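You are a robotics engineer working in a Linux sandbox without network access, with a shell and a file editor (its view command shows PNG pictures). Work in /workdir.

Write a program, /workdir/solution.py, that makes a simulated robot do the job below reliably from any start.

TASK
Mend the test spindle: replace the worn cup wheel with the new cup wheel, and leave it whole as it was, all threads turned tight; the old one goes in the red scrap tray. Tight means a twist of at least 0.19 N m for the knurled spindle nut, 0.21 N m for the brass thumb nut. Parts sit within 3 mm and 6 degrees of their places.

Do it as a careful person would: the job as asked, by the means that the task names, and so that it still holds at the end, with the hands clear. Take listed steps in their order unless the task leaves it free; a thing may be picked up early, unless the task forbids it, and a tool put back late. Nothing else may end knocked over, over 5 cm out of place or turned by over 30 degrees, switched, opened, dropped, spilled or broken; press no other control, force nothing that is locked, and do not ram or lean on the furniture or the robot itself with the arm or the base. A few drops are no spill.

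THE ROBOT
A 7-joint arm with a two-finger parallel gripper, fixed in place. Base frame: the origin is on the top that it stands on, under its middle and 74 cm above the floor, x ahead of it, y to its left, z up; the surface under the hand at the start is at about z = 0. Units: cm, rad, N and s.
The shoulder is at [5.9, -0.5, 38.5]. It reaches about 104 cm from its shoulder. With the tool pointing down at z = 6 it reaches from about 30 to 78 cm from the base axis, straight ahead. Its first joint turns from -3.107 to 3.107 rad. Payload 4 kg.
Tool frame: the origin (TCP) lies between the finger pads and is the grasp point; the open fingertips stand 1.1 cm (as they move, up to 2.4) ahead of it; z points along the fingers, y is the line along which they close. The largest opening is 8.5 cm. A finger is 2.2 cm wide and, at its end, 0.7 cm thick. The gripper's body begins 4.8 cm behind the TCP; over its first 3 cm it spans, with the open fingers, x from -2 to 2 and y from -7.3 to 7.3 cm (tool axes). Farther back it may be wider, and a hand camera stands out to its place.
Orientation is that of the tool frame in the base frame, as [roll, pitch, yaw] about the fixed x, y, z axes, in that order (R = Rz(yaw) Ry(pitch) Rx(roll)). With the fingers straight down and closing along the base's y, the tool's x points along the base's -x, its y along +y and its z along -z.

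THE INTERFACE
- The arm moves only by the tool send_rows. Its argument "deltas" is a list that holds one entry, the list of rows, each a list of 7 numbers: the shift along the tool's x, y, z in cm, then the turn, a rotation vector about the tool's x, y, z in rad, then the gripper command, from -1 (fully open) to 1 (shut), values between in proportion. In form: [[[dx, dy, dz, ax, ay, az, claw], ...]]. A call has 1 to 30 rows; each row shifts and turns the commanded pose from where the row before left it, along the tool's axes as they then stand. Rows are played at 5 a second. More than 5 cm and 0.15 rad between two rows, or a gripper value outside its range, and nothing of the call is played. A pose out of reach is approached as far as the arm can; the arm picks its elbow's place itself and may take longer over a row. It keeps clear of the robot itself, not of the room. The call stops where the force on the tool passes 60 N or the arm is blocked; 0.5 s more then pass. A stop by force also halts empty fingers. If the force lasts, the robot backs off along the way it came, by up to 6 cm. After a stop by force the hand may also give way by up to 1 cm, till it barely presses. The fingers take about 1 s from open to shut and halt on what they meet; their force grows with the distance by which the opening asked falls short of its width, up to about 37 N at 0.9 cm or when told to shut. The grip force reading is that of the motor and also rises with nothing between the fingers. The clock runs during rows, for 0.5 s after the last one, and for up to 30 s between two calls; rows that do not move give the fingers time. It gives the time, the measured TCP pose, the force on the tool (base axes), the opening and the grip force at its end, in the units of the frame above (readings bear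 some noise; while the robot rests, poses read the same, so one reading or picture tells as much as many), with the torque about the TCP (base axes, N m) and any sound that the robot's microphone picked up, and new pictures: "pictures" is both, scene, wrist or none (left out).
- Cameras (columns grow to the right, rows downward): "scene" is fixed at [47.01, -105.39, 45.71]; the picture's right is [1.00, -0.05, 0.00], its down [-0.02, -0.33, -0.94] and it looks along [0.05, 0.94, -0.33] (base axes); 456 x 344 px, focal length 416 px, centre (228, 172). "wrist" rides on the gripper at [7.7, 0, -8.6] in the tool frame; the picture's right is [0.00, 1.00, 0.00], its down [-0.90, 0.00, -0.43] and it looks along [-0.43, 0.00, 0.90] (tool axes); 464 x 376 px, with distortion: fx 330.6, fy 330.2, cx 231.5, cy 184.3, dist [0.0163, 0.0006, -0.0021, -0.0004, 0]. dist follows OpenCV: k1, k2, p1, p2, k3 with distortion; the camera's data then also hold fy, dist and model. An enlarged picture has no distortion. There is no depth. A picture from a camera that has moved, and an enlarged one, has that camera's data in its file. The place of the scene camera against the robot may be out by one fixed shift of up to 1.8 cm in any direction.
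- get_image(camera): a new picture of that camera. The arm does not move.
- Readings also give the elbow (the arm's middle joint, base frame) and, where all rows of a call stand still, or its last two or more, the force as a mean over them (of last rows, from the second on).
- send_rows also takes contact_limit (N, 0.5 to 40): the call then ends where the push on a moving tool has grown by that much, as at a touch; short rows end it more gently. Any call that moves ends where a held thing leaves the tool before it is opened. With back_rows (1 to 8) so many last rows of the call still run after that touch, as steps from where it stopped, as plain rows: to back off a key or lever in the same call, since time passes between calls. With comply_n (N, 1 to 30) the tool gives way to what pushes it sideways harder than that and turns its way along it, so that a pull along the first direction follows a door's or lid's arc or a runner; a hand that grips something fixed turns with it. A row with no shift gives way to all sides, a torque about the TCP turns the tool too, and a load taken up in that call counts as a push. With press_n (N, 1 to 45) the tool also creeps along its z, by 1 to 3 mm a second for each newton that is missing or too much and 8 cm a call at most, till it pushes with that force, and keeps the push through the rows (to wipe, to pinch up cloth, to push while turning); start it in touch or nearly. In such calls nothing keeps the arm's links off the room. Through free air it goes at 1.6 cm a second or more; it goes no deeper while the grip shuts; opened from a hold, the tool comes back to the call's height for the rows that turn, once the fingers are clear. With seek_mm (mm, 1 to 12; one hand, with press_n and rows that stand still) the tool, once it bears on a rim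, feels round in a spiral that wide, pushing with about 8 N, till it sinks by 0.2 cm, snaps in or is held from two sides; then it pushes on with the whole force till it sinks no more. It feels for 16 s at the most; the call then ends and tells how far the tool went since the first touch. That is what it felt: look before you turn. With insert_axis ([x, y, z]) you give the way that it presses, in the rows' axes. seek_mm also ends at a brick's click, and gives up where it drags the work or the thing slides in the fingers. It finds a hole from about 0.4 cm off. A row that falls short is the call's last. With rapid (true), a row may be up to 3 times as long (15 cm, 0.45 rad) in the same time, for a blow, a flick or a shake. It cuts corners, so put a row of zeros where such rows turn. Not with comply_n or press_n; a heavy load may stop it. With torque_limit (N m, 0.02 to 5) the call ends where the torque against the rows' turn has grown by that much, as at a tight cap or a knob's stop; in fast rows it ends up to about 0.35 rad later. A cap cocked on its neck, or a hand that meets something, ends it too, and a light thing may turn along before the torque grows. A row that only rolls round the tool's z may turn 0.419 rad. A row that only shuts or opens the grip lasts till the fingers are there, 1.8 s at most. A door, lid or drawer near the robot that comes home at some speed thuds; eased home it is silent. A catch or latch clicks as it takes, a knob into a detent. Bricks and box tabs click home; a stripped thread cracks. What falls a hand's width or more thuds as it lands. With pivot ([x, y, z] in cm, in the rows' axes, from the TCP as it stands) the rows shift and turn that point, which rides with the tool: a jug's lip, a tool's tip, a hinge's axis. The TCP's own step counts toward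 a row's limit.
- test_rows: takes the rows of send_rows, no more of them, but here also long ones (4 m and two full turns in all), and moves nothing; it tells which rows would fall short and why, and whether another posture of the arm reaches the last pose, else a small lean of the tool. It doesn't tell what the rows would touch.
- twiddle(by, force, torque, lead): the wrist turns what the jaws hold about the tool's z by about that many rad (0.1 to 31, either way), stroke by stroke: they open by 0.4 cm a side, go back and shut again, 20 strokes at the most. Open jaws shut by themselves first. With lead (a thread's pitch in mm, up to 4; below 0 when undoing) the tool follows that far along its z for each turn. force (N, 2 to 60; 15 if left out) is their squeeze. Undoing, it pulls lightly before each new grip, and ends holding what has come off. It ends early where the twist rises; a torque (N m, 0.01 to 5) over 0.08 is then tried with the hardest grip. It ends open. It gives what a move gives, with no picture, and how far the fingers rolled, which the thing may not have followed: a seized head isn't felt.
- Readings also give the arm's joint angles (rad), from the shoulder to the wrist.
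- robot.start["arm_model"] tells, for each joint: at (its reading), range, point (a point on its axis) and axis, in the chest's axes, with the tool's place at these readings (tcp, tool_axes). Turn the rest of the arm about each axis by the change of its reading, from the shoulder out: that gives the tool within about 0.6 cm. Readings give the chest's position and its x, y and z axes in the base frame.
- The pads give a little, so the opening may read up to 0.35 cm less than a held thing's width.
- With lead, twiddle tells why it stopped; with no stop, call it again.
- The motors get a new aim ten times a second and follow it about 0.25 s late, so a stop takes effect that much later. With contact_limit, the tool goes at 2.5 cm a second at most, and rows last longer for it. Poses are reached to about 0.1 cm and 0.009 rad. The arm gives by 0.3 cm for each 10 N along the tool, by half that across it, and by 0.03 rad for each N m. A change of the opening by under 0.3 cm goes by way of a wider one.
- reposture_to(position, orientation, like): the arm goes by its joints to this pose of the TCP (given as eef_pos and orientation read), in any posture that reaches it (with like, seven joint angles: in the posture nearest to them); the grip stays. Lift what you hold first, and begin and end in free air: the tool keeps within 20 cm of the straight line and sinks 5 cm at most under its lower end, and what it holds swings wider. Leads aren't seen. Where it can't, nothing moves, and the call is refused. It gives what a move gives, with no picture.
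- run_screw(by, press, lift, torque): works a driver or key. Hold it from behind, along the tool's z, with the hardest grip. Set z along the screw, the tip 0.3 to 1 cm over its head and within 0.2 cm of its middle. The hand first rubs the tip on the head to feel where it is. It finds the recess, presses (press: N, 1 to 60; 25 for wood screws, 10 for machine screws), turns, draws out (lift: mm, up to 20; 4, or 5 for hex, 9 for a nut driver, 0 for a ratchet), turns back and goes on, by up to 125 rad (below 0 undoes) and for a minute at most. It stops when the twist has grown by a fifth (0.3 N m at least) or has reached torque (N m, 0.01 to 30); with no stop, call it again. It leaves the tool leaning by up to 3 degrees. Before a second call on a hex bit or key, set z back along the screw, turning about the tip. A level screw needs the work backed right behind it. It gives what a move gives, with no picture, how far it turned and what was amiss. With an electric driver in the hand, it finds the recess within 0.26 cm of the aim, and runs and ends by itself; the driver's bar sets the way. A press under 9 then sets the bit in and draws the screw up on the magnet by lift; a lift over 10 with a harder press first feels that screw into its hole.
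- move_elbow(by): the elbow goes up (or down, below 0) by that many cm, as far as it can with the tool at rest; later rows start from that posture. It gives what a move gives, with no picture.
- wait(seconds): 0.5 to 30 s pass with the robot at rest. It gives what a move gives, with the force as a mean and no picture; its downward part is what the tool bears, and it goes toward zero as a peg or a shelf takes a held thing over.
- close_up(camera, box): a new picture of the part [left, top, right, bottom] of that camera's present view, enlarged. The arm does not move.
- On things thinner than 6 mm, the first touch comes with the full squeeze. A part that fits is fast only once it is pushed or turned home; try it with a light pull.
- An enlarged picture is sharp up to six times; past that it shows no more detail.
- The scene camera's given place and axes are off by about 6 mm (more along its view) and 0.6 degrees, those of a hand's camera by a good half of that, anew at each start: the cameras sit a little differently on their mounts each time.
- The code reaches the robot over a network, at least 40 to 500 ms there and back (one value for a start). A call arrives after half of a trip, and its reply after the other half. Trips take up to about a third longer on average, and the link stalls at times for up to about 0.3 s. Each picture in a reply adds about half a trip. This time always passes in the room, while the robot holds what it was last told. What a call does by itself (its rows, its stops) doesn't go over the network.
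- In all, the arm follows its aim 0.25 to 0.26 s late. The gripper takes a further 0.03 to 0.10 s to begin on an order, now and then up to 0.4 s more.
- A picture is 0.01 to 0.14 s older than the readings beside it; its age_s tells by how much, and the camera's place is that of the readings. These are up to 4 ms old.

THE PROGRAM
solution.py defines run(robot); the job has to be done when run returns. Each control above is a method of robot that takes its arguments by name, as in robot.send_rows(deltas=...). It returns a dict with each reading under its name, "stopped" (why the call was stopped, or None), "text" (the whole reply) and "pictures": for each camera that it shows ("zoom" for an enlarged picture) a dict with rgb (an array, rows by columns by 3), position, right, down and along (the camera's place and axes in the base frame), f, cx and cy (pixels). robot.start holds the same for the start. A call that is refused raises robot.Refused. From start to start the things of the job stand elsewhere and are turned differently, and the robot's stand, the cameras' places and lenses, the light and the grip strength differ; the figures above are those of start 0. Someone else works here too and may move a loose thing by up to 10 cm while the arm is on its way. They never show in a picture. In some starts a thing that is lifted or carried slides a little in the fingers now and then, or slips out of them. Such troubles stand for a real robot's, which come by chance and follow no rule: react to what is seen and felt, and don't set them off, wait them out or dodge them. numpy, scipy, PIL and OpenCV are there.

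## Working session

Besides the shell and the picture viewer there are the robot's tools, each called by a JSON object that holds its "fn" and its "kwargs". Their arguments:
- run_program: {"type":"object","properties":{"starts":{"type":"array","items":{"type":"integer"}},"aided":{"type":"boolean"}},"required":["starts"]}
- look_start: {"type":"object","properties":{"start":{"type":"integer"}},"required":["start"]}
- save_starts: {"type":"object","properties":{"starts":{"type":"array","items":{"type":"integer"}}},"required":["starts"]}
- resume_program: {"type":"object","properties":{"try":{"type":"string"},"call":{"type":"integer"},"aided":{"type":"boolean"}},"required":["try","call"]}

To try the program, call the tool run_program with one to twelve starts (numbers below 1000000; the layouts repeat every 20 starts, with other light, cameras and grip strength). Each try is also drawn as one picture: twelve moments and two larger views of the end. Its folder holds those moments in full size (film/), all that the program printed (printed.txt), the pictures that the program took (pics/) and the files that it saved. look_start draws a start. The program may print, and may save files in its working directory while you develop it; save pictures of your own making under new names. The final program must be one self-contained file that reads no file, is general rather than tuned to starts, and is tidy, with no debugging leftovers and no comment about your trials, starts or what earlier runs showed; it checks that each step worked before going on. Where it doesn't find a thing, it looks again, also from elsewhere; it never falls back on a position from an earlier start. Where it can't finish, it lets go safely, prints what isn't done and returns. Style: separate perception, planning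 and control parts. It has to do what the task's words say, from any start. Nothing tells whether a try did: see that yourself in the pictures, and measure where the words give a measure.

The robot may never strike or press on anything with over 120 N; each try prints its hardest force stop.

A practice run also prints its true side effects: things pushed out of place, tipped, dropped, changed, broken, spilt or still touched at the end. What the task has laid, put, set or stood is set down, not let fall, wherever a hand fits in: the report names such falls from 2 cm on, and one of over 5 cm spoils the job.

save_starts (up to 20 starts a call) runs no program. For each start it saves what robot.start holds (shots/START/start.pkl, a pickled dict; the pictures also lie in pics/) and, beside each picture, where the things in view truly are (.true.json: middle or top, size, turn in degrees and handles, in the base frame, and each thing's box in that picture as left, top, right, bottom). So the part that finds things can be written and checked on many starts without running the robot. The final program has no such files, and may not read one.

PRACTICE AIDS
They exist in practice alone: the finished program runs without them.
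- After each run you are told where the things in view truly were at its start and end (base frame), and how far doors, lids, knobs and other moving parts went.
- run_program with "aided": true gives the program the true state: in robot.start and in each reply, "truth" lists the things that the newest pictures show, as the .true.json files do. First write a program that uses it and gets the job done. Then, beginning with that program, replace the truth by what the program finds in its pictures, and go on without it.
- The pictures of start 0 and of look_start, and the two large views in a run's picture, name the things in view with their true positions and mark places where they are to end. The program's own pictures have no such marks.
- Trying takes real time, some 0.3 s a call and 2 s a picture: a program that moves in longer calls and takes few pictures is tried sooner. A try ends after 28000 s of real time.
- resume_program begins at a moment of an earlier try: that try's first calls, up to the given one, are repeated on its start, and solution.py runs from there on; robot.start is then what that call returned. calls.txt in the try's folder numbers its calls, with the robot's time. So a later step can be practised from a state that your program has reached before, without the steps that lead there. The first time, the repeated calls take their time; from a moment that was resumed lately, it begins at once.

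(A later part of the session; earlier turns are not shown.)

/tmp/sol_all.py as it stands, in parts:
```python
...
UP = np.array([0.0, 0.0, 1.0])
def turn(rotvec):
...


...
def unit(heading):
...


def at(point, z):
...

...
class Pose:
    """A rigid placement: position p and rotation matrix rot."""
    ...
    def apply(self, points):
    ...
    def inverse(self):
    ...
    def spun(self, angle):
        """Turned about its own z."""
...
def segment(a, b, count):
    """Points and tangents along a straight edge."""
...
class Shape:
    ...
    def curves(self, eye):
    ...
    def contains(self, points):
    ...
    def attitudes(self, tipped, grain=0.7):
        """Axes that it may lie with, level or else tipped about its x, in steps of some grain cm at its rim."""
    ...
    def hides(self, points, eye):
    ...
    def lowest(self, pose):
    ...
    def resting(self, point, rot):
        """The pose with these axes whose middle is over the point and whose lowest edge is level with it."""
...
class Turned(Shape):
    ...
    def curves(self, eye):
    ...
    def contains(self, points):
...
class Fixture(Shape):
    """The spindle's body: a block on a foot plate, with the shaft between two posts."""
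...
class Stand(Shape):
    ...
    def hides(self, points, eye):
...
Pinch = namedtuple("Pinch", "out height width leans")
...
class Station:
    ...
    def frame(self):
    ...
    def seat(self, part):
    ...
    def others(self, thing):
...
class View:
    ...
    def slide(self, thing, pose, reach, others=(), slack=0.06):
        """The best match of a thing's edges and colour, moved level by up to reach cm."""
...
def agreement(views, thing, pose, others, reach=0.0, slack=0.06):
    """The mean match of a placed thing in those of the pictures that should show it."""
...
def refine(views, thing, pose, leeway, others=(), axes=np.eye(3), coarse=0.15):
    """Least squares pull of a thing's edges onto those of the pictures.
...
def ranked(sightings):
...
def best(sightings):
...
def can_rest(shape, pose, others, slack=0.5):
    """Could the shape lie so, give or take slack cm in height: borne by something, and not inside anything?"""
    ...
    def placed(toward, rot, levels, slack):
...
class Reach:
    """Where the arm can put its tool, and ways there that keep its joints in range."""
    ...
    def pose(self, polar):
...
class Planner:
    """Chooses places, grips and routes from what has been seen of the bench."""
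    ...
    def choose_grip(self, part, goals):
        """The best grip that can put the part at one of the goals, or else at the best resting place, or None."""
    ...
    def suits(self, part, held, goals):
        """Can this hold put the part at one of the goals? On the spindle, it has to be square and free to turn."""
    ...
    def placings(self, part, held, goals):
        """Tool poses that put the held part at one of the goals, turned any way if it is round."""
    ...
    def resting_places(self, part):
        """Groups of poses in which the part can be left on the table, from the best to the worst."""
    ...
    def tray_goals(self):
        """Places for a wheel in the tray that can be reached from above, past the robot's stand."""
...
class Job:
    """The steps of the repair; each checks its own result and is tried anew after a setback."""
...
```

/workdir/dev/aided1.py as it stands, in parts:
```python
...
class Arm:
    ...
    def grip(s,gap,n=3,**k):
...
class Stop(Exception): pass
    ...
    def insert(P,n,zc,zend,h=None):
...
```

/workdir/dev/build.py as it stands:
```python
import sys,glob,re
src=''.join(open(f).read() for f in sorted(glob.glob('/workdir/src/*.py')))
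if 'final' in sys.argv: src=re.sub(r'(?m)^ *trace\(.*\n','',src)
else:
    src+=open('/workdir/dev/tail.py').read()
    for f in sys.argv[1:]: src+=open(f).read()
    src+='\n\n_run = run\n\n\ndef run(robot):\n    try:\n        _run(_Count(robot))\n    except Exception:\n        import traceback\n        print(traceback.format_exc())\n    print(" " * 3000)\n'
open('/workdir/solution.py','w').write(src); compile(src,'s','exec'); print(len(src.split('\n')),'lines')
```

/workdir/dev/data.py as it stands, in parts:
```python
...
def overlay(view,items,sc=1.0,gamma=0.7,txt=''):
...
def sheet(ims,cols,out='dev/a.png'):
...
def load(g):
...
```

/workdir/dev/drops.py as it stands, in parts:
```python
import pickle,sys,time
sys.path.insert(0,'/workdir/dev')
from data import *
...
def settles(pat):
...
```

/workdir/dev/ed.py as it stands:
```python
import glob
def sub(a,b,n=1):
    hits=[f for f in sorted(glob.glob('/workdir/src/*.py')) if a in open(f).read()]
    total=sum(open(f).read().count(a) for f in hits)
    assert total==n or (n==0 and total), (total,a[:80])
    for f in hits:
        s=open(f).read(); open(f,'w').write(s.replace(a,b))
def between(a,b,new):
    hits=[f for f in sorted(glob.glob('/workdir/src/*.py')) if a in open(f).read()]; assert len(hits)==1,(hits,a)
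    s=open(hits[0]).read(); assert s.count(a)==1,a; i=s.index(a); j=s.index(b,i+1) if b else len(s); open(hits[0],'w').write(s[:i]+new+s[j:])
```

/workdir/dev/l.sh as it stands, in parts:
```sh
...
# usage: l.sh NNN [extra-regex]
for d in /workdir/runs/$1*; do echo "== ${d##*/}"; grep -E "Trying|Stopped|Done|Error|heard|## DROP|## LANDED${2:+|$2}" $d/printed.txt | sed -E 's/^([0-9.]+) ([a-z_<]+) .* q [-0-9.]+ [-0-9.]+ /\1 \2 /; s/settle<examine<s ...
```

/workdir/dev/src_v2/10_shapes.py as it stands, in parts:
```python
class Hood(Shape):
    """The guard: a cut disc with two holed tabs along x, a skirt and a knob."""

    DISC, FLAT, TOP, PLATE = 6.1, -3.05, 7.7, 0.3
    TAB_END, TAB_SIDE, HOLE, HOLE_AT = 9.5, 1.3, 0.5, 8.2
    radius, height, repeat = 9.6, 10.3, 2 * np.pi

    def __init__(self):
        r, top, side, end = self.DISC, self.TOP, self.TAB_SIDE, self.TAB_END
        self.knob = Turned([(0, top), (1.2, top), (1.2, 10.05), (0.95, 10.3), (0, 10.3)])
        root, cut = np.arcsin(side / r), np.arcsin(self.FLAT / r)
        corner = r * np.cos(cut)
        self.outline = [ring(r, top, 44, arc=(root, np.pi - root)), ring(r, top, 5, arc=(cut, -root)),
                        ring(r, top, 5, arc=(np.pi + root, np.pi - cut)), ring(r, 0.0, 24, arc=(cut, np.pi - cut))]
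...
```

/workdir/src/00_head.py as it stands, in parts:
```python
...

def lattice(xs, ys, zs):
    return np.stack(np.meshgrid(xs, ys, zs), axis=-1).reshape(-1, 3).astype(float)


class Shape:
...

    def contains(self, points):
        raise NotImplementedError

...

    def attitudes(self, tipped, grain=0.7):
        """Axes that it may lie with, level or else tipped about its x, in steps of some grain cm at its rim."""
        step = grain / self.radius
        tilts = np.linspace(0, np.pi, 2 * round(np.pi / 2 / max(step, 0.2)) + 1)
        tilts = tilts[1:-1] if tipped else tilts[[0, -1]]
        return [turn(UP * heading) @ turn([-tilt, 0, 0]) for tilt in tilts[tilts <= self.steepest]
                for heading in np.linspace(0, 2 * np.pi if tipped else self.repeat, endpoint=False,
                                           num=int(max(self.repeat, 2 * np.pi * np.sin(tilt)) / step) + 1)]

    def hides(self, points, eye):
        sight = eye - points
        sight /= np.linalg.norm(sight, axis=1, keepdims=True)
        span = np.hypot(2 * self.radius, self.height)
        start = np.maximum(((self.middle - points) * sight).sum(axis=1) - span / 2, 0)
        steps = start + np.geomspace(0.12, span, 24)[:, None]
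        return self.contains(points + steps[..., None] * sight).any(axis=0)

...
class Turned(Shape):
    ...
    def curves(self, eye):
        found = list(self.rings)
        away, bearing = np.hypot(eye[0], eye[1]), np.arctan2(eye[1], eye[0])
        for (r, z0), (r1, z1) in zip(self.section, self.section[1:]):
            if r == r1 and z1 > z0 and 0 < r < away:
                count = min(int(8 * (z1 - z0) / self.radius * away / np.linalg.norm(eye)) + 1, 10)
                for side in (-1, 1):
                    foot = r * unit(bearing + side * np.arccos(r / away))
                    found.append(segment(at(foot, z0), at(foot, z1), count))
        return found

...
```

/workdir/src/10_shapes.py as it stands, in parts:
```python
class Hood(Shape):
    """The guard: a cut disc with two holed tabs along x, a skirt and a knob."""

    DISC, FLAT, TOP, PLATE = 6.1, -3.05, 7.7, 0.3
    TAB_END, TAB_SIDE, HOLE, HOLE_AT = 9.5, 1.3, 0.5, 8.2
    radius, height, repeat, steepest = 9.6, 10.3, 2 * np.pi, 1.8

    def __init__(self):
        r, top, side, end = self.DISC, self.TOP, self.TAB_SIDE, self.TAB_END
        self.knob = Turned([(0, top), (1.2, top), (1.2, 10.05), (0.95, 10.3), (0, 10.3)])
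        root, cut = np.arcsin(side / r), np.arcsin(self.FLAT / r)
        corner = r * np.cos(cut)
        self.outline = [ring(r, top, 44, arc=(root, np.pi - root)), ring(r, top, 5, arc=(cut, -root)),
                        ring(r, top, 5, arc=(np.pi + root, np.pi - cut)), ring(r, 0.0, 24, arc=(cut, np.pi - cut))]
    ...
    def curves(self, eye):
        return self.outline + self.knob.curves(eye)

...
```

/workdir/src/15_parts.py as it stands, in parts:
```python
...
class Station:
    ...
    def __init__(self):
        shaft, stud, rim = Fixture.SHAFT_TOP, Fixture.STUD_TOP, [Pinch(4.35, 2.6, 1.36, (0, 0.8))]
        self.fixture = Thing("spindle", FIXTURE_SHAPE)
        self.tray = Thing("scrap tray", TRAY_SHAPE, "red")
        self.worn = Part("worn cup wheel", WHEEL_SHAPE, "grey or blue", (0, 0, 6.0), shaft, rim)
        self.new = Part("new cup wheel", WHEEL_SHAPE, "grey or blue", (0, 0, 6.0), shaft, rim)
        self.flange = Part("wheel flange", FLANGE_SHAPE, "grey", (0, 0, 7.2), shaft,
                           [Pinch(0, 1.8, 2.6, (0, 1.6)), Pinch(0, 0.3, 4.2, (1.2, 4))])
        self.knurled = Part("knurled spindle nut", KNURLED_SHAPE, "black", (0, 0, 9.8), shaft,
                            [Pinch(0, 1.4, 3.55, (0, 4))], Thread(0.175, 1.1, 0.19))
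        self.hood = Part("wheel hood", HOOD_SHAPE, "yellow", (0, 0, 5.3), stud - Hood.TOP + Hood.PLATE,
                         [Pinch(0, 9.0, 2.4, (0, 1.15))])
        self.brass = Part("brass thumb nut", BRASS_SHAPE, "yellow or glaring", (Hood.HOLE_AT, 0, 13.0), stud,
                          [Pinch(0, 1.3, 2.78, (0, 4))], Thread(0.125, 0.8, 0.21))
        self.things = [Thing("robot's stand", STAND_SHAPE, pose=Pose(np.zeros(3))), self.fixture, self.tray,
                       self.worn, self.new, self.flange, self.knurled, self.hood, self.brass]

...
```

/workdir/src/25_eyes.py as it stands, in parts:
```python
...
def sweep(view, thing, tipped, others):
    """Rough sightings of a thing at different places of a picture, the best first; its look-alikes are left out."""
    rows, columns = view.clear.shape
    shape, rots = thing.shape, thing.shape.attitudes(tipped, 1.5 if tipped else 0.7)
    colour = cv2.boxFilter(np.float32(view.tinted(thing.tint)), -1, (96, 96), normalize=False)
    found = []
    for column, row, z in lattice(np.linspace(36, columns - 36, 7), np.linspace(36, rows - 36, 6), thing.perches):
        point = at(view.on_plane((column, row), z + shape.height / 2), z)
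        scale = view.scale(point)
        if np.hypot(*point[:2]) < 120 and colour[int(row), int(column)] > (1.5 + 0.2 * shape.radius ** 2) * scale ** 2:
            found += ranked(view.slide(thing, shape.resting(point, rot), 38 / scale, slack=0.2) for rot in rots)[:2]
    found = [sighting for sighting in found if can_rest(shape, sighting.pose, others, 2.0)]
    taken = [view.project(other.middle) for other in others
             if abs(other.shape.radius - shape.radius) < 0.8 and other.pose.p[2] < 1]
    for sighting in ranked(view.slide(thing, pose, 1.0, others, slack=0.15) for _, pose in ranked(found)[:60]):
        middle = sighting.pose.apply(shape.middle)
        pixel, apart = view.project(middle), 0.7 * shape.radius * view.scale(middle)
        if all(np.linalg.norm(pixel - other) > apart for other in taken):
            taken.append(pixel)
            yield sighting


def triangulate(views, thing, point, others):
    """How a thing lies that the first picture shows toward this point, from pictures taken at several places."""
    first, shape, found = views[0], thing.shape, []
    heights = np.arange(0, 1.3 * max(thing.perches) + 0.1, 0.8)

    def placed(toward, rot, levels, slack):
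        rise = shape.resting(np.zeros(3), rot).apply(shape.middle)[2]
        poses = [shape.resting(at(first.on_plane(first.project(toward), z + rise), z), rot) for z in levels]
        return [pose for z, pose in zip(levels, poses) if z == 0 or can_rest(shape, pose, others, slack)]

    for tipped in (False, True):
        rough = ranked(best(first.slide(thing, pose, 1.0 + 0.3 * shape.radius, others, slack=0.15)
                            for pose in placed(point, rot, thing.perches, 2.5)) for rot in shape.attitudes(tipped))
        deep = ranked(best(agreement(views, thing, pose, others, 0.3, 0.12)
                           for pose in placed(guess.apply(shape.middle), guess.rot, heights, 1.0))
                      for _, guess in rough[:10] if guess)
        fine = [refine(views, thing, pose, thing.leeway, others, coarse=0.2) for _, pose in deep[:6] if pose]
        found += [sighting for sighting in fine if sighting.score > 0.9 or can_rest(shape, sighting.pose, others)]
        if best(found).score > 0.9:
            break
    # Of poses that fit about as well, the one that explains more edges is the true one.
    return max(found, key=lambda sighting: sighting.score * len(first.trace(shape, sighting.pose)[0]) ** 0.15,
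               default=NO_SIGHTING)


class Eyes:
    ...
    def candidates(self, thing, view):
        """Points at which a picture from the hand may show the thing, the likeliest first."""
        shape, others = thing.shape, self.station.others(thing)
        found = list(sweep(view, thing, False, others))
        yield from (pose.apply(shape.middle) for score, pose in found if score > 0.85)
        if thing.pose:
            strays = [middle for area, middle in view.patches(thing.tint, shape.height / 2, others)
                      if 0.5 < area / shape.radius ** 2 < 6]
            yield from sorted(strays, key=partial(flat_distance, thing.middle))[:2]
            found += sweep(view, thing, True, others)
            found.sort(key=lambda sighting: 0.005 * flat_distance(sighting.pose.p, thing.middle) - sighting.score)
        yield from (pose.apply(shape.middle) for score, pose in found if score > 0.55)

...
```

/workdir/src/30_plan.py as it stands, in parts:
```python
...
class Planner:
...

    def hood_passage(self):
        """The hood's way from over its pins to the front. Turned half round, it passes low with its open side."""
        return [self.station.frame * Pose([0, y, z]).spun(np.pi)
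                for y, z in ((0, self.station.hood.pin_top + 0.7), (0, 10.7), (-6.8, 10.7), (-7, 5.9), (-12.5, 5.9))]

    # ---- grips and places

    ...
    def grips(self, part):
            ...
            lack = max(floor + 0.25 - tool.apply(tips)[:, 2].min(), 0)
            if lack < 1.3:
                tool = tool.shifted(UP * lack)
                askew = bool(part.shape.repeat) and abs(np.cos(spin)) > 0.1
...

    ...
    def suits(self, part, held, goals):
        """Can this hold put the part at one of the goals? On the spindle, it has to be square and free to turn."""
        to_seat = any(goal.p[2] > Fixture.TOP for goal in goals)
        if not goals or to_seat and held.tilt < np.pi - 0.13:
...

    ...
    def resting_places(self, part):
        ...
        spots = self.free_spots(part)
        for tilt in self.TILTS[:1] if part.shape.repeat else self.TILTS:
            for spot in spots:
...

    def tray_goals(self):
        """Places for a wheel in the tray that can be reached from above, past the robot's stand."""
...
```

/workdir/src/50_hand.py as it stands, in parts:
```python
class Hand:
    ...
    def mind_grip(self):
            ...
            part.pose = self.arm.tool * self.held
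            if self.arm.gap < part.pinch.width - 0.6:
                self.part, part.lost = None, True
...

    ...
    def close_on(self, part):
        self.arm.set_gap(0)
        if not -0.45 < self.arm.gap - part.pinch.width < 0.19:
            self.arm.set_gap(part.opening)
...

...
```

```bash
cd /workdir && cat > /tmp/e.py <<'E'
import sys; sys.path.insert(0,'/workdir/dev')
from ed import *
sub('''def lattice(xs, ys, zs):''','''def flanks(radius, z0, z1, eye):
    """The two lines along which an eye sees an upright cylinder end."""
    away, bearing = np.hypot(eye[0], eye[1]), np.arctan2(eye[1], eye[0])
    count = min(int(8 * (z1 - z0) / radius * away / np.linalg.norm(eye)) + 1, 10)
    feet = [radius * unit(bearing + side * np.arccos(radius / away)) for side in (-1, 1) if radius < away]
    return [segment(at(foot, z0), at(foot, z1), count) for foot in feet]


def lattice(xs, ys, zs):''')
between('''        found = list(self.rings)''','''    def contains(self, points):
        row =''','''        walls = [(r, z0, z1) for (r, z0), (r1, z1) in zip(self.section, self.section[1:]) if r == r1 > 0 and z1 > z0]
        return self.rings + [line for wall in walls for line in flanks(*wall, eye)]

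''')
sub("return self.outline + self.knob.curves(eye)","return self.outline + flanks(self.DISC, 0, self.TOP, eye) + self.knob.curves(eye)")
sub("radius, height, repeat, steepest = 9.6, 10.3, 2 * np.pi, 1.8","radius, height, repeat = 9.6, 10.3, 2 * np.pi")
E
python /tmp/e.py
cat > /tmp/t.py <<'E'
import sys; sys.path.insert(0,'dev')
from drops import *
ims=[]
for pat in ['023_start5/settle3.pkl','023_start4/settle4.pkl','023_start9/settle3.pkl']:
  for f,d,st,part,V in settles(pat):
    o=st.others(part); t=d['truth']; print(t); c=np.array(t['centre']); F=[]
    for sg in(1,-1):
        R=turn(UP*np.radians(t['yaw']))@turn([sg*np.radians(t['tilt']),0,0]); p=Pose(c-R@[0,1.5,5.15],R)
        F.append(refine(V,part,p,part.leeway,o,coarse=0.2))
    s=best(F); print(f,round(s.score,2),[round(v.slide(part,s.pose,0,o).score,2) for v in V],s.pose.apply([0,1.5,5.15])-c,np.degrees(s.pose.tilt),s.pose.rot[2],part.shape.lowest(s.pose),can_rest(part.shape,s.pose,o))
    ims+=[overlay(v,[(part.shape,s.pose)],sc=0.8,txt=f) for v in V]
sheet(ims,3)
E
python /tmp/t.py
```

```text
{'name': 'wheel hood', 'centre': [51.6, -11.7, 6.9], 'size': [19.0, 9.2, 10.3], 'yaw': 2.0, 'tilt': 41, 'foot_top_z': [0.0, 13.8]}
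023_start5/settle3.pkl 0.85 [0.88, 0.77, 0.9] [-0.05  -0.087 -0.064] 41.38677557813483 [0.005 0.661 0.75 ] 0.20374566613282807 True
{'name': 'wheel hood', 'centre': [51.7, 57.2, 5.2], 'size': [19.0, 9.2, 10.3], 'yaw': -20.0, 'tilt': 128, 'foot_top_z': [-1.6, 12.0]}
023_start4/settle4.pkl 0.85 [0.86, 0.83, 0.87] [ 0.02  -0.029  0.096] 127.34442870684941 [-0.002  0.795 -0.607] 0.12020502049368531 True
{'name': 'wheel hood', 'centre': [48.2, -1.4, 4.3], 'size': [19.0, 9.2, 10.3], 'yaw': -2.0, 'tilt': 153, 'foot_top_z': [-2.9, 11.6]}
023_start9/settle3.pkl 0.91 [0.9, 0.93, 0.91] [0.043 0.017 0.013] 153.2667532318066 [-0.057 -0.446 -0.893] -0.0710979077897651 True
```

View /workdir/dev/a.png

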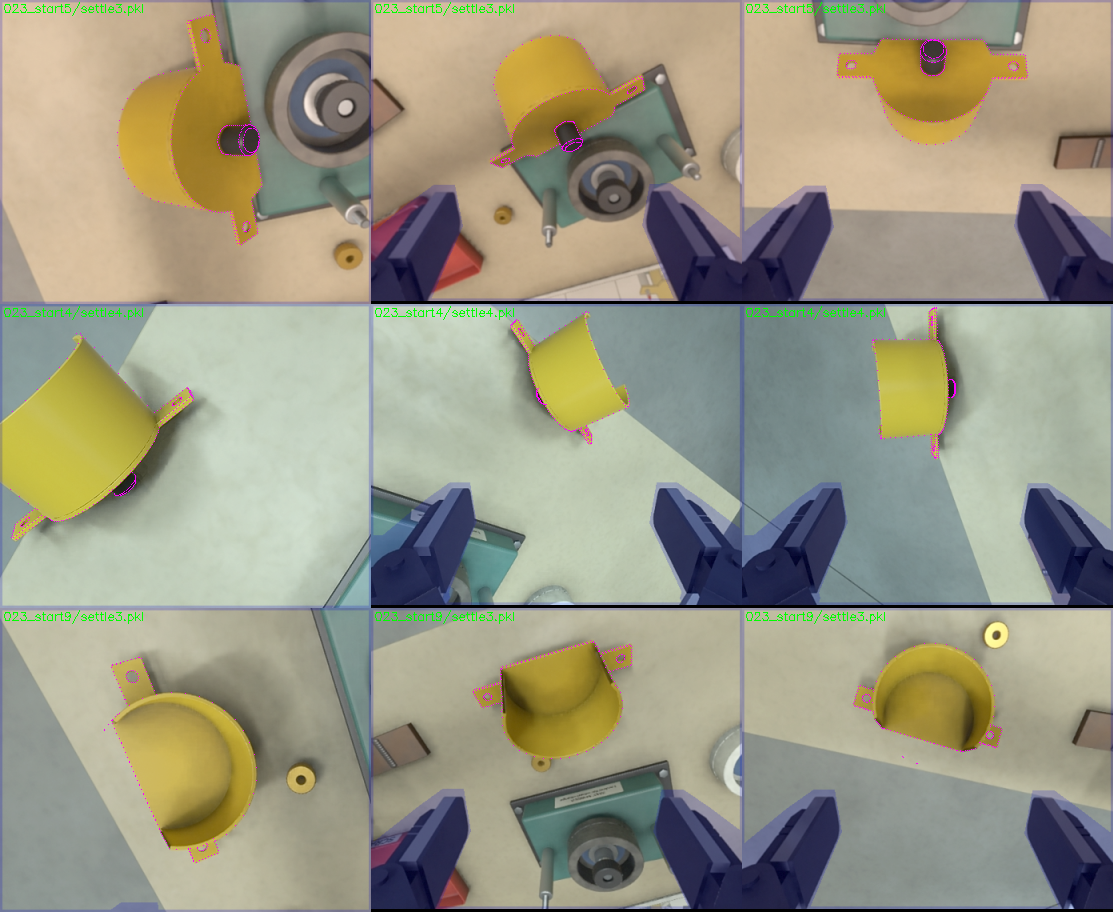

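```bash
cd /workdir && cat > /tmp/e.py <<'E'
import sys; sys.path.insert(0,'/workdir/dev')
from ed import *
between('''    def attitudes(self, tipped''','''    def hides(self, points, eye):
        sight''','''    def attitudes(self, tipped, grain=0.7):
        """Axes that it may lie with, level or else tipped about its x, in steps of some grain cm at its rim."""
        step = grain / (min(self.radius, 4.0) if tipped else self.radius)
        tilts = np.linspace(0, np.pi, 2 * round(np.pi / 2 / step) + 1)
        tilts = np.r_[tilts[1:-1], -tilts[1:-1] if self.repeat else []] if tipped else tilts[[0, -1]]
        return [turn(UP * heading) @ turn([tilt, 0, 0]) for tilt in tilts[abs(tilts) <= self.steepest]
                for heading in np.linspace(0, 2 * np.pi if tipped else self.repeat, endpoint=False,
                                           num=int(max(self.repeat, 2 * np.pi * np.sin(tilt)) / step) + 1)]

''')
between('''    for tipped in (False, True):
        rough''','''        found += [sighting for sighting in fine''','''    for tipped in (False, True):
        slack = max(0.15, 0.04 * shape.radius * tipped)
        rough = ranked(best(first.slide(thing, pose, 1.0 + 0.3 * shape.radius, others, slack)
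                            for pose in placed(point, rot, thing.perches, 2.5)) for rot in shape.attitudes(tipped))
        deep = ranked(best(agreement(views, thing, pose, others, 2 * slack, 0.8 * slack)
                           for pose in placed(guess.apply(shape.middle), guess.rot, heights, 1.0))
                      for _, guess in rough[:10] if guess)
        fine = [refine(views, thing, pose, thing.leeway, others, coarse=1.35 * slack) for _, pose in deep[:6] if pose]
''')
sub('''    shape, rots = thing.shape, thing.shape.attitudes(tipped, 1.5 if tipped else 0.7)
''','''    shape, rots = thing.shape, thing.shape.attitudes(tipped, 1.5 if tipped else 0.7)
    slack = max(0.2, 0.06 * shape.radius * tipped)
''')
sub("38 / scale, slack=0.2) for rot","38 / scale, (), slack) for rot")
sub("view.slide(thing, pose, 1.0, others, slack=0.15) for _, pose in ranked(found)","view.slide(thing, pose, 1.0, others, 0.75 * slack) for _, pose in ranked(found)")
E
python /tmp/e.py; time OMP_NUM_THREADS=1 python dev/t18.py '023_start[459]/settle*.pkl' '023_start13/settle*.pkl' 021_start14/settle3.pkl | cut -c1-150;  python dev/mk_over.py '023*'; time OMP_NUM_THREADS=1 python dev/t19.py
```

```text
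023_start4/3 brass t TRUE  0.5 0.96 [0.96, 0.97, 0.96] [1.0, 1.0, 1.0] in 0 0.0 low 0.5 tilt 3 [16. -3.]
023_start4/4 wheel h false 1.4 0.85 [0.86, 0.82, 0.87] [0.9, 1.0, 1.0] in 0 0.0 low 0.1 tilt 127 [ -6. -35.]
023_start4/5 wheel h false 1.5 0.87 [0.93, 0.83, 0.86] [0.6, 1.0, 0.9] in 0 0.0 low 0.1 tilt 127 [ -6. -35.]
023_start5/3 wheel h false 1.6 0.85 [0.88, 0.77, 0.9] [1.0, 1.0, 1.0] in 0 0.0 low 0.2 tilt 41 [  2. -14.]
023_start5/4 wheel h false 1.6 0.87 [0.87, 0.83, 0.91] [1.0, 1.0, 1.0] in 0 0.0 low 0.2 tilt 41 [  2. -14.]
023_start5/5 wheel h false 1.6 0.79 [0.72, 0.76, 0.89] [1.0, 1.0, 1.0] in 0 0.0 low 0.3 tilt 41 [  2. -14.]
023_start5/6 wheel h false 1.6 0.81 [0.75, 0.77, 0.91] [0.5, 1.0, 1.0] in 0 0.0 low 0.2 tilt 41 [  2. -14.]
023_start5/7 wheel h false 5.0 0.76 [0.78, 0.72, 0.79] [0.7, 1.0, 1.0] in 133 0.0 low 5.0 tilt 134 [ 1. -3.]
023_start5/8 wheel h false 1.6 0.87 [0.9, 0.8, 0.91] [1.0, 1.0, 1.0] in 0 0.0 low 0.2 tilt 41 [  2. -14.]
023_start9/3 wheel h false 1.5 0.91 [0.9, 0.93, 0.91] [1.0, 1.0, 1.0] in 0 0.0 low -0.1 tilt 153 [ -1. -21.]
023_start9/4 wheel h false 1.5 0.92 [0.94, 0.92, 0.89] [0.6, 1.0, 1.0] in 0 0.0 low -0.1 tilt 153 [ -1. -21.]
023_start9/5 wheel h false 1.5 0.83 [0.75, 0.89, 0.85] [0.5, 1.0, 1.0] in 0 0.0 low -0.1 tilt 154 [ -0. -21.]
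023_start13/3 brass t TRUE  0.3 0.81 [0.9, 0.98, 0.57] [0.7, 1.0, 0.8] in 0 0.0 low 5.0 tilt 13 [ 7. -3.]
023_start13/4 wheel h false 1.6 0.95 [0.96, 0.93, 0.97] [1.0, 1.0, 1.0] in 994 0.0 low 5.0 tilt 1 [-0.  2.]
021_start14/3 new cup TRUE  0.2 0.82 [0.84, 0.8, 0.82] [1.0, 1.0, 1.0] in 0 0.0 low 0.0 tilt 90 [-38.   8.]
91 cases; first: 87
ver/021_start14_3 new cup  tilt 90 local [-39.   7.   5.] from last 31 px [315. 281.] rank 8 18s
ver/021_start2_24 wheel fl tilt 131 local [  3. -10.   2.] from last 1 px [69. 17.] rank 2 7s
ver/022_start9_3 knurled  tilt 90 local [  1. -12.   2.] from last 5 px [213. 122.] rank 2 7s
016_start4/drop3 knurled  tilt 90 local [  7. -14.   2.] from last 7 px [195.  53.] rank 2 6s
real	2m22.315s
user	4m28.327s
sys	0m2.411s

real	1m30.802s
user	2m53.303s
sys	0m2.487s
```

```bash
cd /workdir && for s in 13 16; do n=$(grep -n "hood is not where" runs/023_start$s/printed.txt | head -1 | cut -d: -f1); sed -n "$((n-19)),$((n+4))p" runs/023_start$s/printed.txt | sed -E 's/: the force on the tool changed.*/ touch/; s/ +/ /g; s/, /,/g' | cut -c1-150; echo; done; grep -B3 -h "is not where" runs/023_start1/printed.txt runs/023_start10/printed.txt | cut -c1-150
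```

```text
## LANDED 3 brass thumb nut [ 7.1 -2.8 5.9] tilt 0 err [-0. -0.1 0.2] 14
222.3 move<travel<reach_for [39.74,-15.14,18.28] [2.736,-1.028,-0.887] F [-0.26,0.22,0.11] M 0.0 gap 8.48 q 0.529 -2.929
226.7 move<travel<reach_for [39.84,-15.09,9.86] [2.722,-1.028,-0.875] F [0.15,-0.2,-0.05] M -0.04 gap 8.48 q 0.674 -3.049
228.2 set_gap<reach_for<pick<take_off [39.84,-15.09,9.86] [2.722,-1.028,-0.875] F [0.06,0.21,-0.01] M -0.02 gap 4.33 q 0.674 -3.049
 #108 confirm confirm<reach_for<pick<take_off brass thumb nut 0.98 [ 40.9 -20.3 4.85] tilt 1.6 head -55.2
230.1 move<reach_for<pick [40.01,-16.7,9.33] [3.089,-0.953,-1.255] F [0.13,0.15,0.3] M 0.0 gap 4.33 q 1.07 -2.99
231.9 probe<reach_for<pick [40.57,-19.02,7.64] [3.091,-0.953,-1.257] F [-0.6,0.6,1.6] M -0.01 gap 4.33 q 1.056 -2.763
237.7 set_gap<close_on<pick<take_off [41.06,-18.97,7.61] [3.1,-0.954,-1.26] F [7.0,0.14,2.1] M -0.04 gap 2.74 q 1.058 -2.763
 #112 confirm confirm<see_grip<take_hold<pick<take_off brass thumb nut 0.97 [ 41.21 -19.71 4.92] tilt 0.9 head -55.5
239.1 probe<pick<take_off [40.83,-18.81,8.31] [3.079,-0.942,-1.241] F [3.1,2.6,-4.8] M 0.03 gap 2.74 q 1.04 -2.644
252.3 move<carry<_drop_carry [42.89,-9.21,4.36] [3.128,-0.957,-1.363] F [-0.09,0.09,-0.51] M 0.0 gap 2.74 q 0.663 -2.66
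256.2 probe<lower<set_down [42.78,-9.27,2.64] [3.13,-0.957,-1.363] F [0.3,-1.7,0.3] M -0.02 gap 2.74 q 0.654 -2.672 stopped in row 17 touch
257.4 set_gap<let_go<set_down<park [42.78,-9.27,2.63] [3.13,-0.957,-1.363] F [0.03,0.15,0.17] M 0.0 gap 4.35 q 0.654 -2.672
260.4 back_off<set_down<park [42.08,-5.25,5.58] [3.13,-0.957,-1.363] F [-0.11,-0.26,-0.3] M -0.01 gap 4.35 q 0.606 -2.63
 #118 confirm confirm<locate<set_down<park<take_off brass thumb nut 0.97 [ 42.92 -10.07 -0.03] tilt 1.3 head -59.4
## step take off the wheel hood
265.4 move<travel<reach_for [48.0,-23.21,20.31] [3.14,0.002,-1.562] F [-0.23,0.31,0.53] M 0.03 gap 4.35 q -0.021 -1.066
266.5 set_gap<reach_for<pick<take_off [47.99,-23.2,20.3] [3.14,0.002,-1.562] F [-0.12,-0.02,0.07] M -0.01 gap 3.93 q -0.021 -1.066
 #121 confirm confirm<reach_for<pick<take_off wheel hood 0.36 [ 47.99 -23.53 5.38] tilt 1.8 head -175.1
Trying again: the wheel hood is not where it was seen.
269.8 back_off<free_hand [48.01,-23.12,25.3] [3.14,0.002,-1.562] F [-0.08,-0.16,0.33] M 0.01 gap 3.93 q -0.016 -1.063
272.8 move<travel<overlook [47.95,-23.04,35.99] [3.14,0.0,-0.503] F [0.21,0.26,0.45] M -0.02 gap 3.93 q -0.295 -0.115
274.4 set_gap<overlook<search<pick [47.95,-23.04,35.97] [3.14,0.0,-0.503] F [0.02,0.04,0.06] M 0.0 gap 8.53 q -0.295 -0.117
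282.8 move<travel<overlook [48.11,-23.04,35.96] [3.14,0.0,-0.503] F [-0.05,-0.14,0.0] M 0.0 gap 8.53 q -0.295 -0.117

## LANDED 3 brass thumb nut [ 7. -3.2 5.9] tilt 0 err [-0.2 -0.2 0.2] 13
238.5 move<travel<reach_for [39.86,-14.79,18.28] [2.751,-1.025,-0.903] F [-0.18,0.2,-0.15] M 0.02 gap 8.53 q 0.585 -2.88
243.0 move<travel<reach_for [39.91,-14.8,9.97] [2.747,-1.025,-0.902] F [-0.25,0.11,0.1] M 0.0 gap 8.53 q 0.62 -3.079
244.7 set_gap<reach_for<pick<take_off [39.92,-14.79,9.97] [2.747,-1.025,-0.902] F [0.12,0.16,0.04] M -0.03 gap 4.31 q 0.62 -3.079
 #107 confirm confirm<reach_for<pick<take_off brass thumb nut 0.97 [ 40.94 -19.94 4.88] tilt 1.2 head -55.3
246.9 move<reach_for<pick [40.07,-16.36,9.3] [3.114,-0.96,-1.297] F [0.04,-0.06,0.16] M -0.02 gap 4.31 q 1.025 -3.032
248.9 probe<reach_for<pick [40.63,-18.75,7.58] [3.112,-0.96,-1.295] F [0.3,0.3,-0.9] M -0.04 gap 4.31 q 1.028 -2.798
253.2 set_gap<close_on<pick<take_off [41.04,-18.64,7.55] [3.119,-0.958,-1.293] F [5.98,0.11,0.76] M 0.04 gap 2.7 q 1.031 -2.794
 #111 confirm confirm<see_grip<take_hold<pick<take_off brass thumb nut 0.98 [ 41.24 -19.54 4.92] tilt 0.7 head -55.5
255.0 probe<pick<take_off [40.8,-18.46,8.36] [3.1,-0.946,-1.276] F [2.7,2.2,-4.8] M -0.01 gap 2.7 q 1.025 -2.707
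268.1 move<carry<_drop_carry [42.78,-9.1,4.23] [3.131,-0.958,-1.386] F [0.0,-0.08,-0.48] M -0.02 gap 2.66 q 0.648 -2.655
272.1 probe<lower<set_down [42.83,-9.09,2.55] [3.131,-0.958,-1.384] F [-0.7,-0.9,0.2] M -0.03 gap 2.66 q 0.639 -2.663 stopped in row 16 touch
273.6 set_gap<let_go<set_down<park [42.83,-9.09,2.54] [3.131,-0.958,-1.384] F [-0.13,-0.07,-0.02] M -0.04 gap 4.31 q 0.639 -2.663
276.7 back_off<set_down<park [42.09,-5.09,5.46] [3.131,-0.958,-1.386] F [0.22,0.1,0.33] M -0.04 gap 4.31 q 0.593 -2.623
 #117 confirm confirm<locate<set_down<park<take_off brass thumb nut 0.97 [42.94 -9.96 0.06] tilt 0.8 head -59.9
## step take off the wheel hood
282.3 move<travel<reach_for [47.93,-23.09,20.34] [-3.138,0.0,-1.571] F [-0.06,-0.04,0.3] M 0.01 gap 4.31 q 0.003 -1.059
283.7 set_gap<reach_for<pick<take_off [47.93,-23.08,20.33] [-3.138,-0.002,-1.571] F [0.04,0.02,-0.08] M 0.0 gap 3.93 q 0.003 -1.061
 #120 confirm confirm<reach_for<pick<take_off wheel hood 0.96 [ 48. -23.53 5.34] tilt 3.1 head -173.9
Trying again: the wheel hood is not where it was seen.
287.3 back_off<free_hand [47.99,-23.07,25.36] [-3.138,-0.002,-1.571] F [-0.55,-0.28,-0.01] M -0.03 gap 3.93 q -0.016 -1.073
293.9 move<travel<reach_for [48.05,-24.26,20.35] [3.138,-0.049,1.677] F [-0.05,-0.29,0.0] M 0.0 gap 3.93 q -0.846 1.682
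 #123 confirm confirm<reach_for<pick<take_off wheel hood 0.91 [ 48.03 -23.46 5.37] tilt 3.1 head -173.8
295.8 move<reach_for<pick [48.05,-24.23,18.81] [3.14,-0.049,1.677] F [0.02,-0.14,-0.49] M 0.0 gap 3.93 q -0.827 1.67

875.8 move<travel<reach_for [50.13, -10.51, 7.45] [-3.131, 0.009, 1.428] F [-0.1, 0.15, 0.26] M 0.04 gap 4.08 q -0.443 1.07
877.1 set_gap<reach_for<pick<fetch [50.14, -10.52, 7.47] [-3.131, 0.009, 1.428] F [-0.17, -0.01, 0.04] M 0.02 gap 5.1 q -0.443 1.07
  #362 confirm confirm<reach_for<pick<fetch<fit knurled spindle nut 0.92 [50.3  -9.6   0.09] tilt 0.4 head 1.7
Trying again: the knurled spindle nut is not where it was seen.
--
652.9 move<travel<reach_for [77.46, -20.72, 8.66] [3.14, -0.316, -0.27] F [0.12, 0.04, 0.27] M 0.02 gap 8.51 q 0.202 0.178
654.7 set_gap<reach_for<pick<fetch [77.47, -20.72, 8.68] [3.14, -0.318, -0.27] F [-0.14, 0.08, -0.1] M 0.0 gap 2.85 q 0.202 0.178
  #284 confirm confirm<reach_for<pick<fetch<fit new cup wheel 0.06 [ 76.96 -25.08  -0.16] tilt 3.7 head 1.8
Trying again: the new cup wheel is not where it was seen.
```

```bash
cd /workdir && cat > /tmp/e.py <<'E'
import sys; sys.path.insert(0,'/workdir/dev')
from ed import *
sub("key=partial(flat_distance, thing.middle))[:2]","key=partial(flat_distance, thing.middle))[:4]")
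sub("[Pinch(0, 9.0, 2.4, (0, 1.15))])","[Pinch(0, 9.0, 2.4, (0, 1.15)), Pinch(5.9, 1.0, 0.55, (2.5, 4))])")
sub('''            if lack < 1.3:
''','''            if lack < 1.3 and (out == 0 or part.shape.contains(grip.apply(UP * self.PAD))):
''')
between('''        for tilt in self.TILTS[:1]''','''    def tray_goals(''','''        for tilt in self.TILTS:
            for spot in spots:
                if part.shape.repeat:
                    headings = part.pose.heading + np.array([0, 0.5, -0.5, 1, -1, 1.6, -1.6, 2.3, -2.3, 3])
                else:
                    headings = self.reach.bearing(spot) + np.array([0, 3.1, 0.4, -0.4, 2.7, -2.7] if tilt else [0])
                yield [part.shape.resting(spot, turn(UP * heading) @ turn([way * tilt, 0, 0]))
                       for heading in headings for way in ((1, -1) if tilt and part.shape.repeat else (1,))]

''')
sub("if self.arm.gap < part.pinch.width - 0.6:","if self.arm.gap < max(part.pinch.width - 0.6, 0.1):")
sub("if not -0.45 < self.arm.gap - part.pinch.width < 0.19:","if not -0.45 < self.arm.gap - part.pinch.width < 0.19:")
between('''        return [self.station.frame * Pose([0, y, z]).spun(np.pi)''','''    # ---- grips and places''','''        corners = [(0, self.station.hood.pin_top + 0.7), (0, 10.7), (-6.8, 10.7), (-7, 5.9), (-10.7, 5.9), (-11, 2.2),
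                   (-12.5, 1.6)]
        return [self.station.frame * Pose([0, y, z]).spun(np.pi) for y, z in corners]

''')
E
python /tmp/e.py
cat > /tmp/t.py <<'E'
import sys; sys.path.insert(0,'dev')
from drops import *
start=pickle.load(open('shots/0/start.pkl','rb'))
for pat in ['023_start5/settle3.pkl','023_start4/settle4.pkl','023_start9/settle3.pkl']:
  for f,d,st,part,V in settles(pat):
    o=st.others(part); t=d['truth']; c=np.array(t['centre']); F=[]
    for sg in(1,-1):
        R=turn(UP*np.radians(t['yaw']))@turn([sg*np.radians(t['tilt']),0,0]); p=Pose(c-R@[0,1.5,5.15],R)
        F.append(refine(V,part,p,part.leeway,o,coarse=0.2))
    part.pose=best(F).pose; pl=Planner(st,Reach(start)); l=st.frame.inverse().apply(pl.cells); pl.bare=(l[...,1]>-30)&(l[...,1]<15)
    for k in range(4):
        t0=time.time(); g=pl.choose_grip(part,[st.seat(part)])
        if g is None: print('none'); break
        held=g.inverse()*part.pose; print(f,'tilt',round(np.degrees(part.pose.tilt)),part.pinch.out,'slant',round(180-np.degrees(g.tilt)),'at',part.pose.inverse().apply(g.apply([0,0,1.5])),round(time.time()-t0),'s')
        if pl.suits(part,held,[st.seat(part)]): print('  to seat'); break
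        for G in pl.resting_places(part):
            P=pl.placings(part,held,G)
            if P: part.pose=P[0]*held; print('  put slant',round(180-np.degrees(P[0].tilt)),st.frame.inverse().apply(part.pose.p),part.pose.rot[2]); break
E
python /tmp/t.py
```

```text
023_start5/settle3.pkl tilt 41 0 slant 4 at [-0.     0.     9.514] 0 s
  put slant 45 [-13.954 -19.125   0.   ] [0. 0. 1.]
023_start5/settle3.pkl tilt 0 0 slant 0 at [0. 0. 9.] 0 s
  to seat
none
none
```

```bash
cd /workdir && sed -i "s/if g is None: print('none'); break/if g is None:\n            part.pinch=part.pinches[1]; G=pl.grips(part); print('none',len(G),len(pl.free_spots(part)),[round(180-np.degrees(x.tilt)) for x in G[:9]]); break/" /tmp/t.py && python /tmp/t.py; grep -n "contains(grip" -B6 -A3 src/30_plan.py
```

```text
023_start5/settle3.pkl tilt 41 0 slant 4 at [-0.     0.     9.514] 0 s
  put slant 45 [-13.954 -19.125   0.   ] [0. 0. 1.]
023_start5/settle3.pkl tilt 0 0 slant 0 at [0. 0. 9.] 0 s
  to seat
none 0 6 []
none 216 6 [3, 3, 3, 3, 9, 9, 9, 9, 10]
212-        most = 0 if self.station.on_pin(part) else pinch.leans[1]
213-        leans = [lean for lean in np.arange(-20, 20) * np.pi / 20 if pinch.leans[0] <= abs(lean) <= most]
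214-        for spin, out, lean in lattice(np.arange(24) * np.pi / 12, np.unique([-pinch.out, pinch.out]), leans):
215-            grip = Pose(UP * pinch.height, pointing_down(spin, lean)) * Pose([0, out, -self.PAD])
216-            tool = pose * grip.shifted(UP * max(pinch.height - 0.9 - grip.apply(tips)[:, 2].min(), 0))
217-            lack = max(floor + 0.25 - tool.apply(tips)[:, 2].min(), 0)
218:            if lack < 1.3 and (out == 0 or part.shape.contains(grip.apply(UP * self.PAD))):
219-                tool = tool.shifted(UP * lack)
220-                askew = bool(part.shape.repeat) and abs(np.cos(spin)) > 0.1
221-                failures = sum(np.linalg.norm(tool.apply(tips) - other.apply(tips)) < 3 for other in self.failed_grips)
```

```bash
cd /workdir && python - <<'E'
import sys; sys.path.insert(0,'/workdir/dev')
from ed import *
sub("any(goal.p[2] > Fixture.TOP for goal in goals)","any(part.shape.lowest(goal) > Fixture.TOP for goal in goals[:1])")
E
python /tmp/t.py
cat > dev/x_hood.py <<'E'


# ---- development only: hood off and on again
CHANCE = dict.fromkeys(CHANCE, 0.0); CHANCE["wheel hood"] = 0.6
_steps = Job.steps
Job.steps = lambda self: [s for s in _steps(self) if s[0] in ("find the spindle", "find the scrap tray", "find the new cup wheel", "take off the brass thumb nut", "take off the wheel hood", "fit the wheel hood")]
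E
python dev/build.py dev/x_drop.py dev/x_hood.py
```

```text
023_start5/settle3.pkl tilt 41 0 slant 4 at [-0.     0.     9.514] 0 s
  put slant 45 [-13.954 -19.125   0.   ] [0. 0. 1.]
023_start5/settle3.pkl tilt 0 0 slant 0 at [0. 0. 9.] 0 s
  to seat
none 0 6 []
023_start9/settle3.pkl tilt 153 5.9 slant 3 at [ 5.9 -0.   1. ] 1 s
  put slant 60 [-14.993 -24.13    6.471] [-0.    -0.999 -0.049]
023_start9/settle3.pkl tilt 93 0 slant 30 at [0.    0.    9.489] 0 s
  put slant 63 [-14.049 -19.074   0.   ] [0. 0. 1.]
023_start9/settle3.pkl tilt 0 0 slant 0 at [-0.  0.  9.] 0 s
  to seat
1810 lines
```

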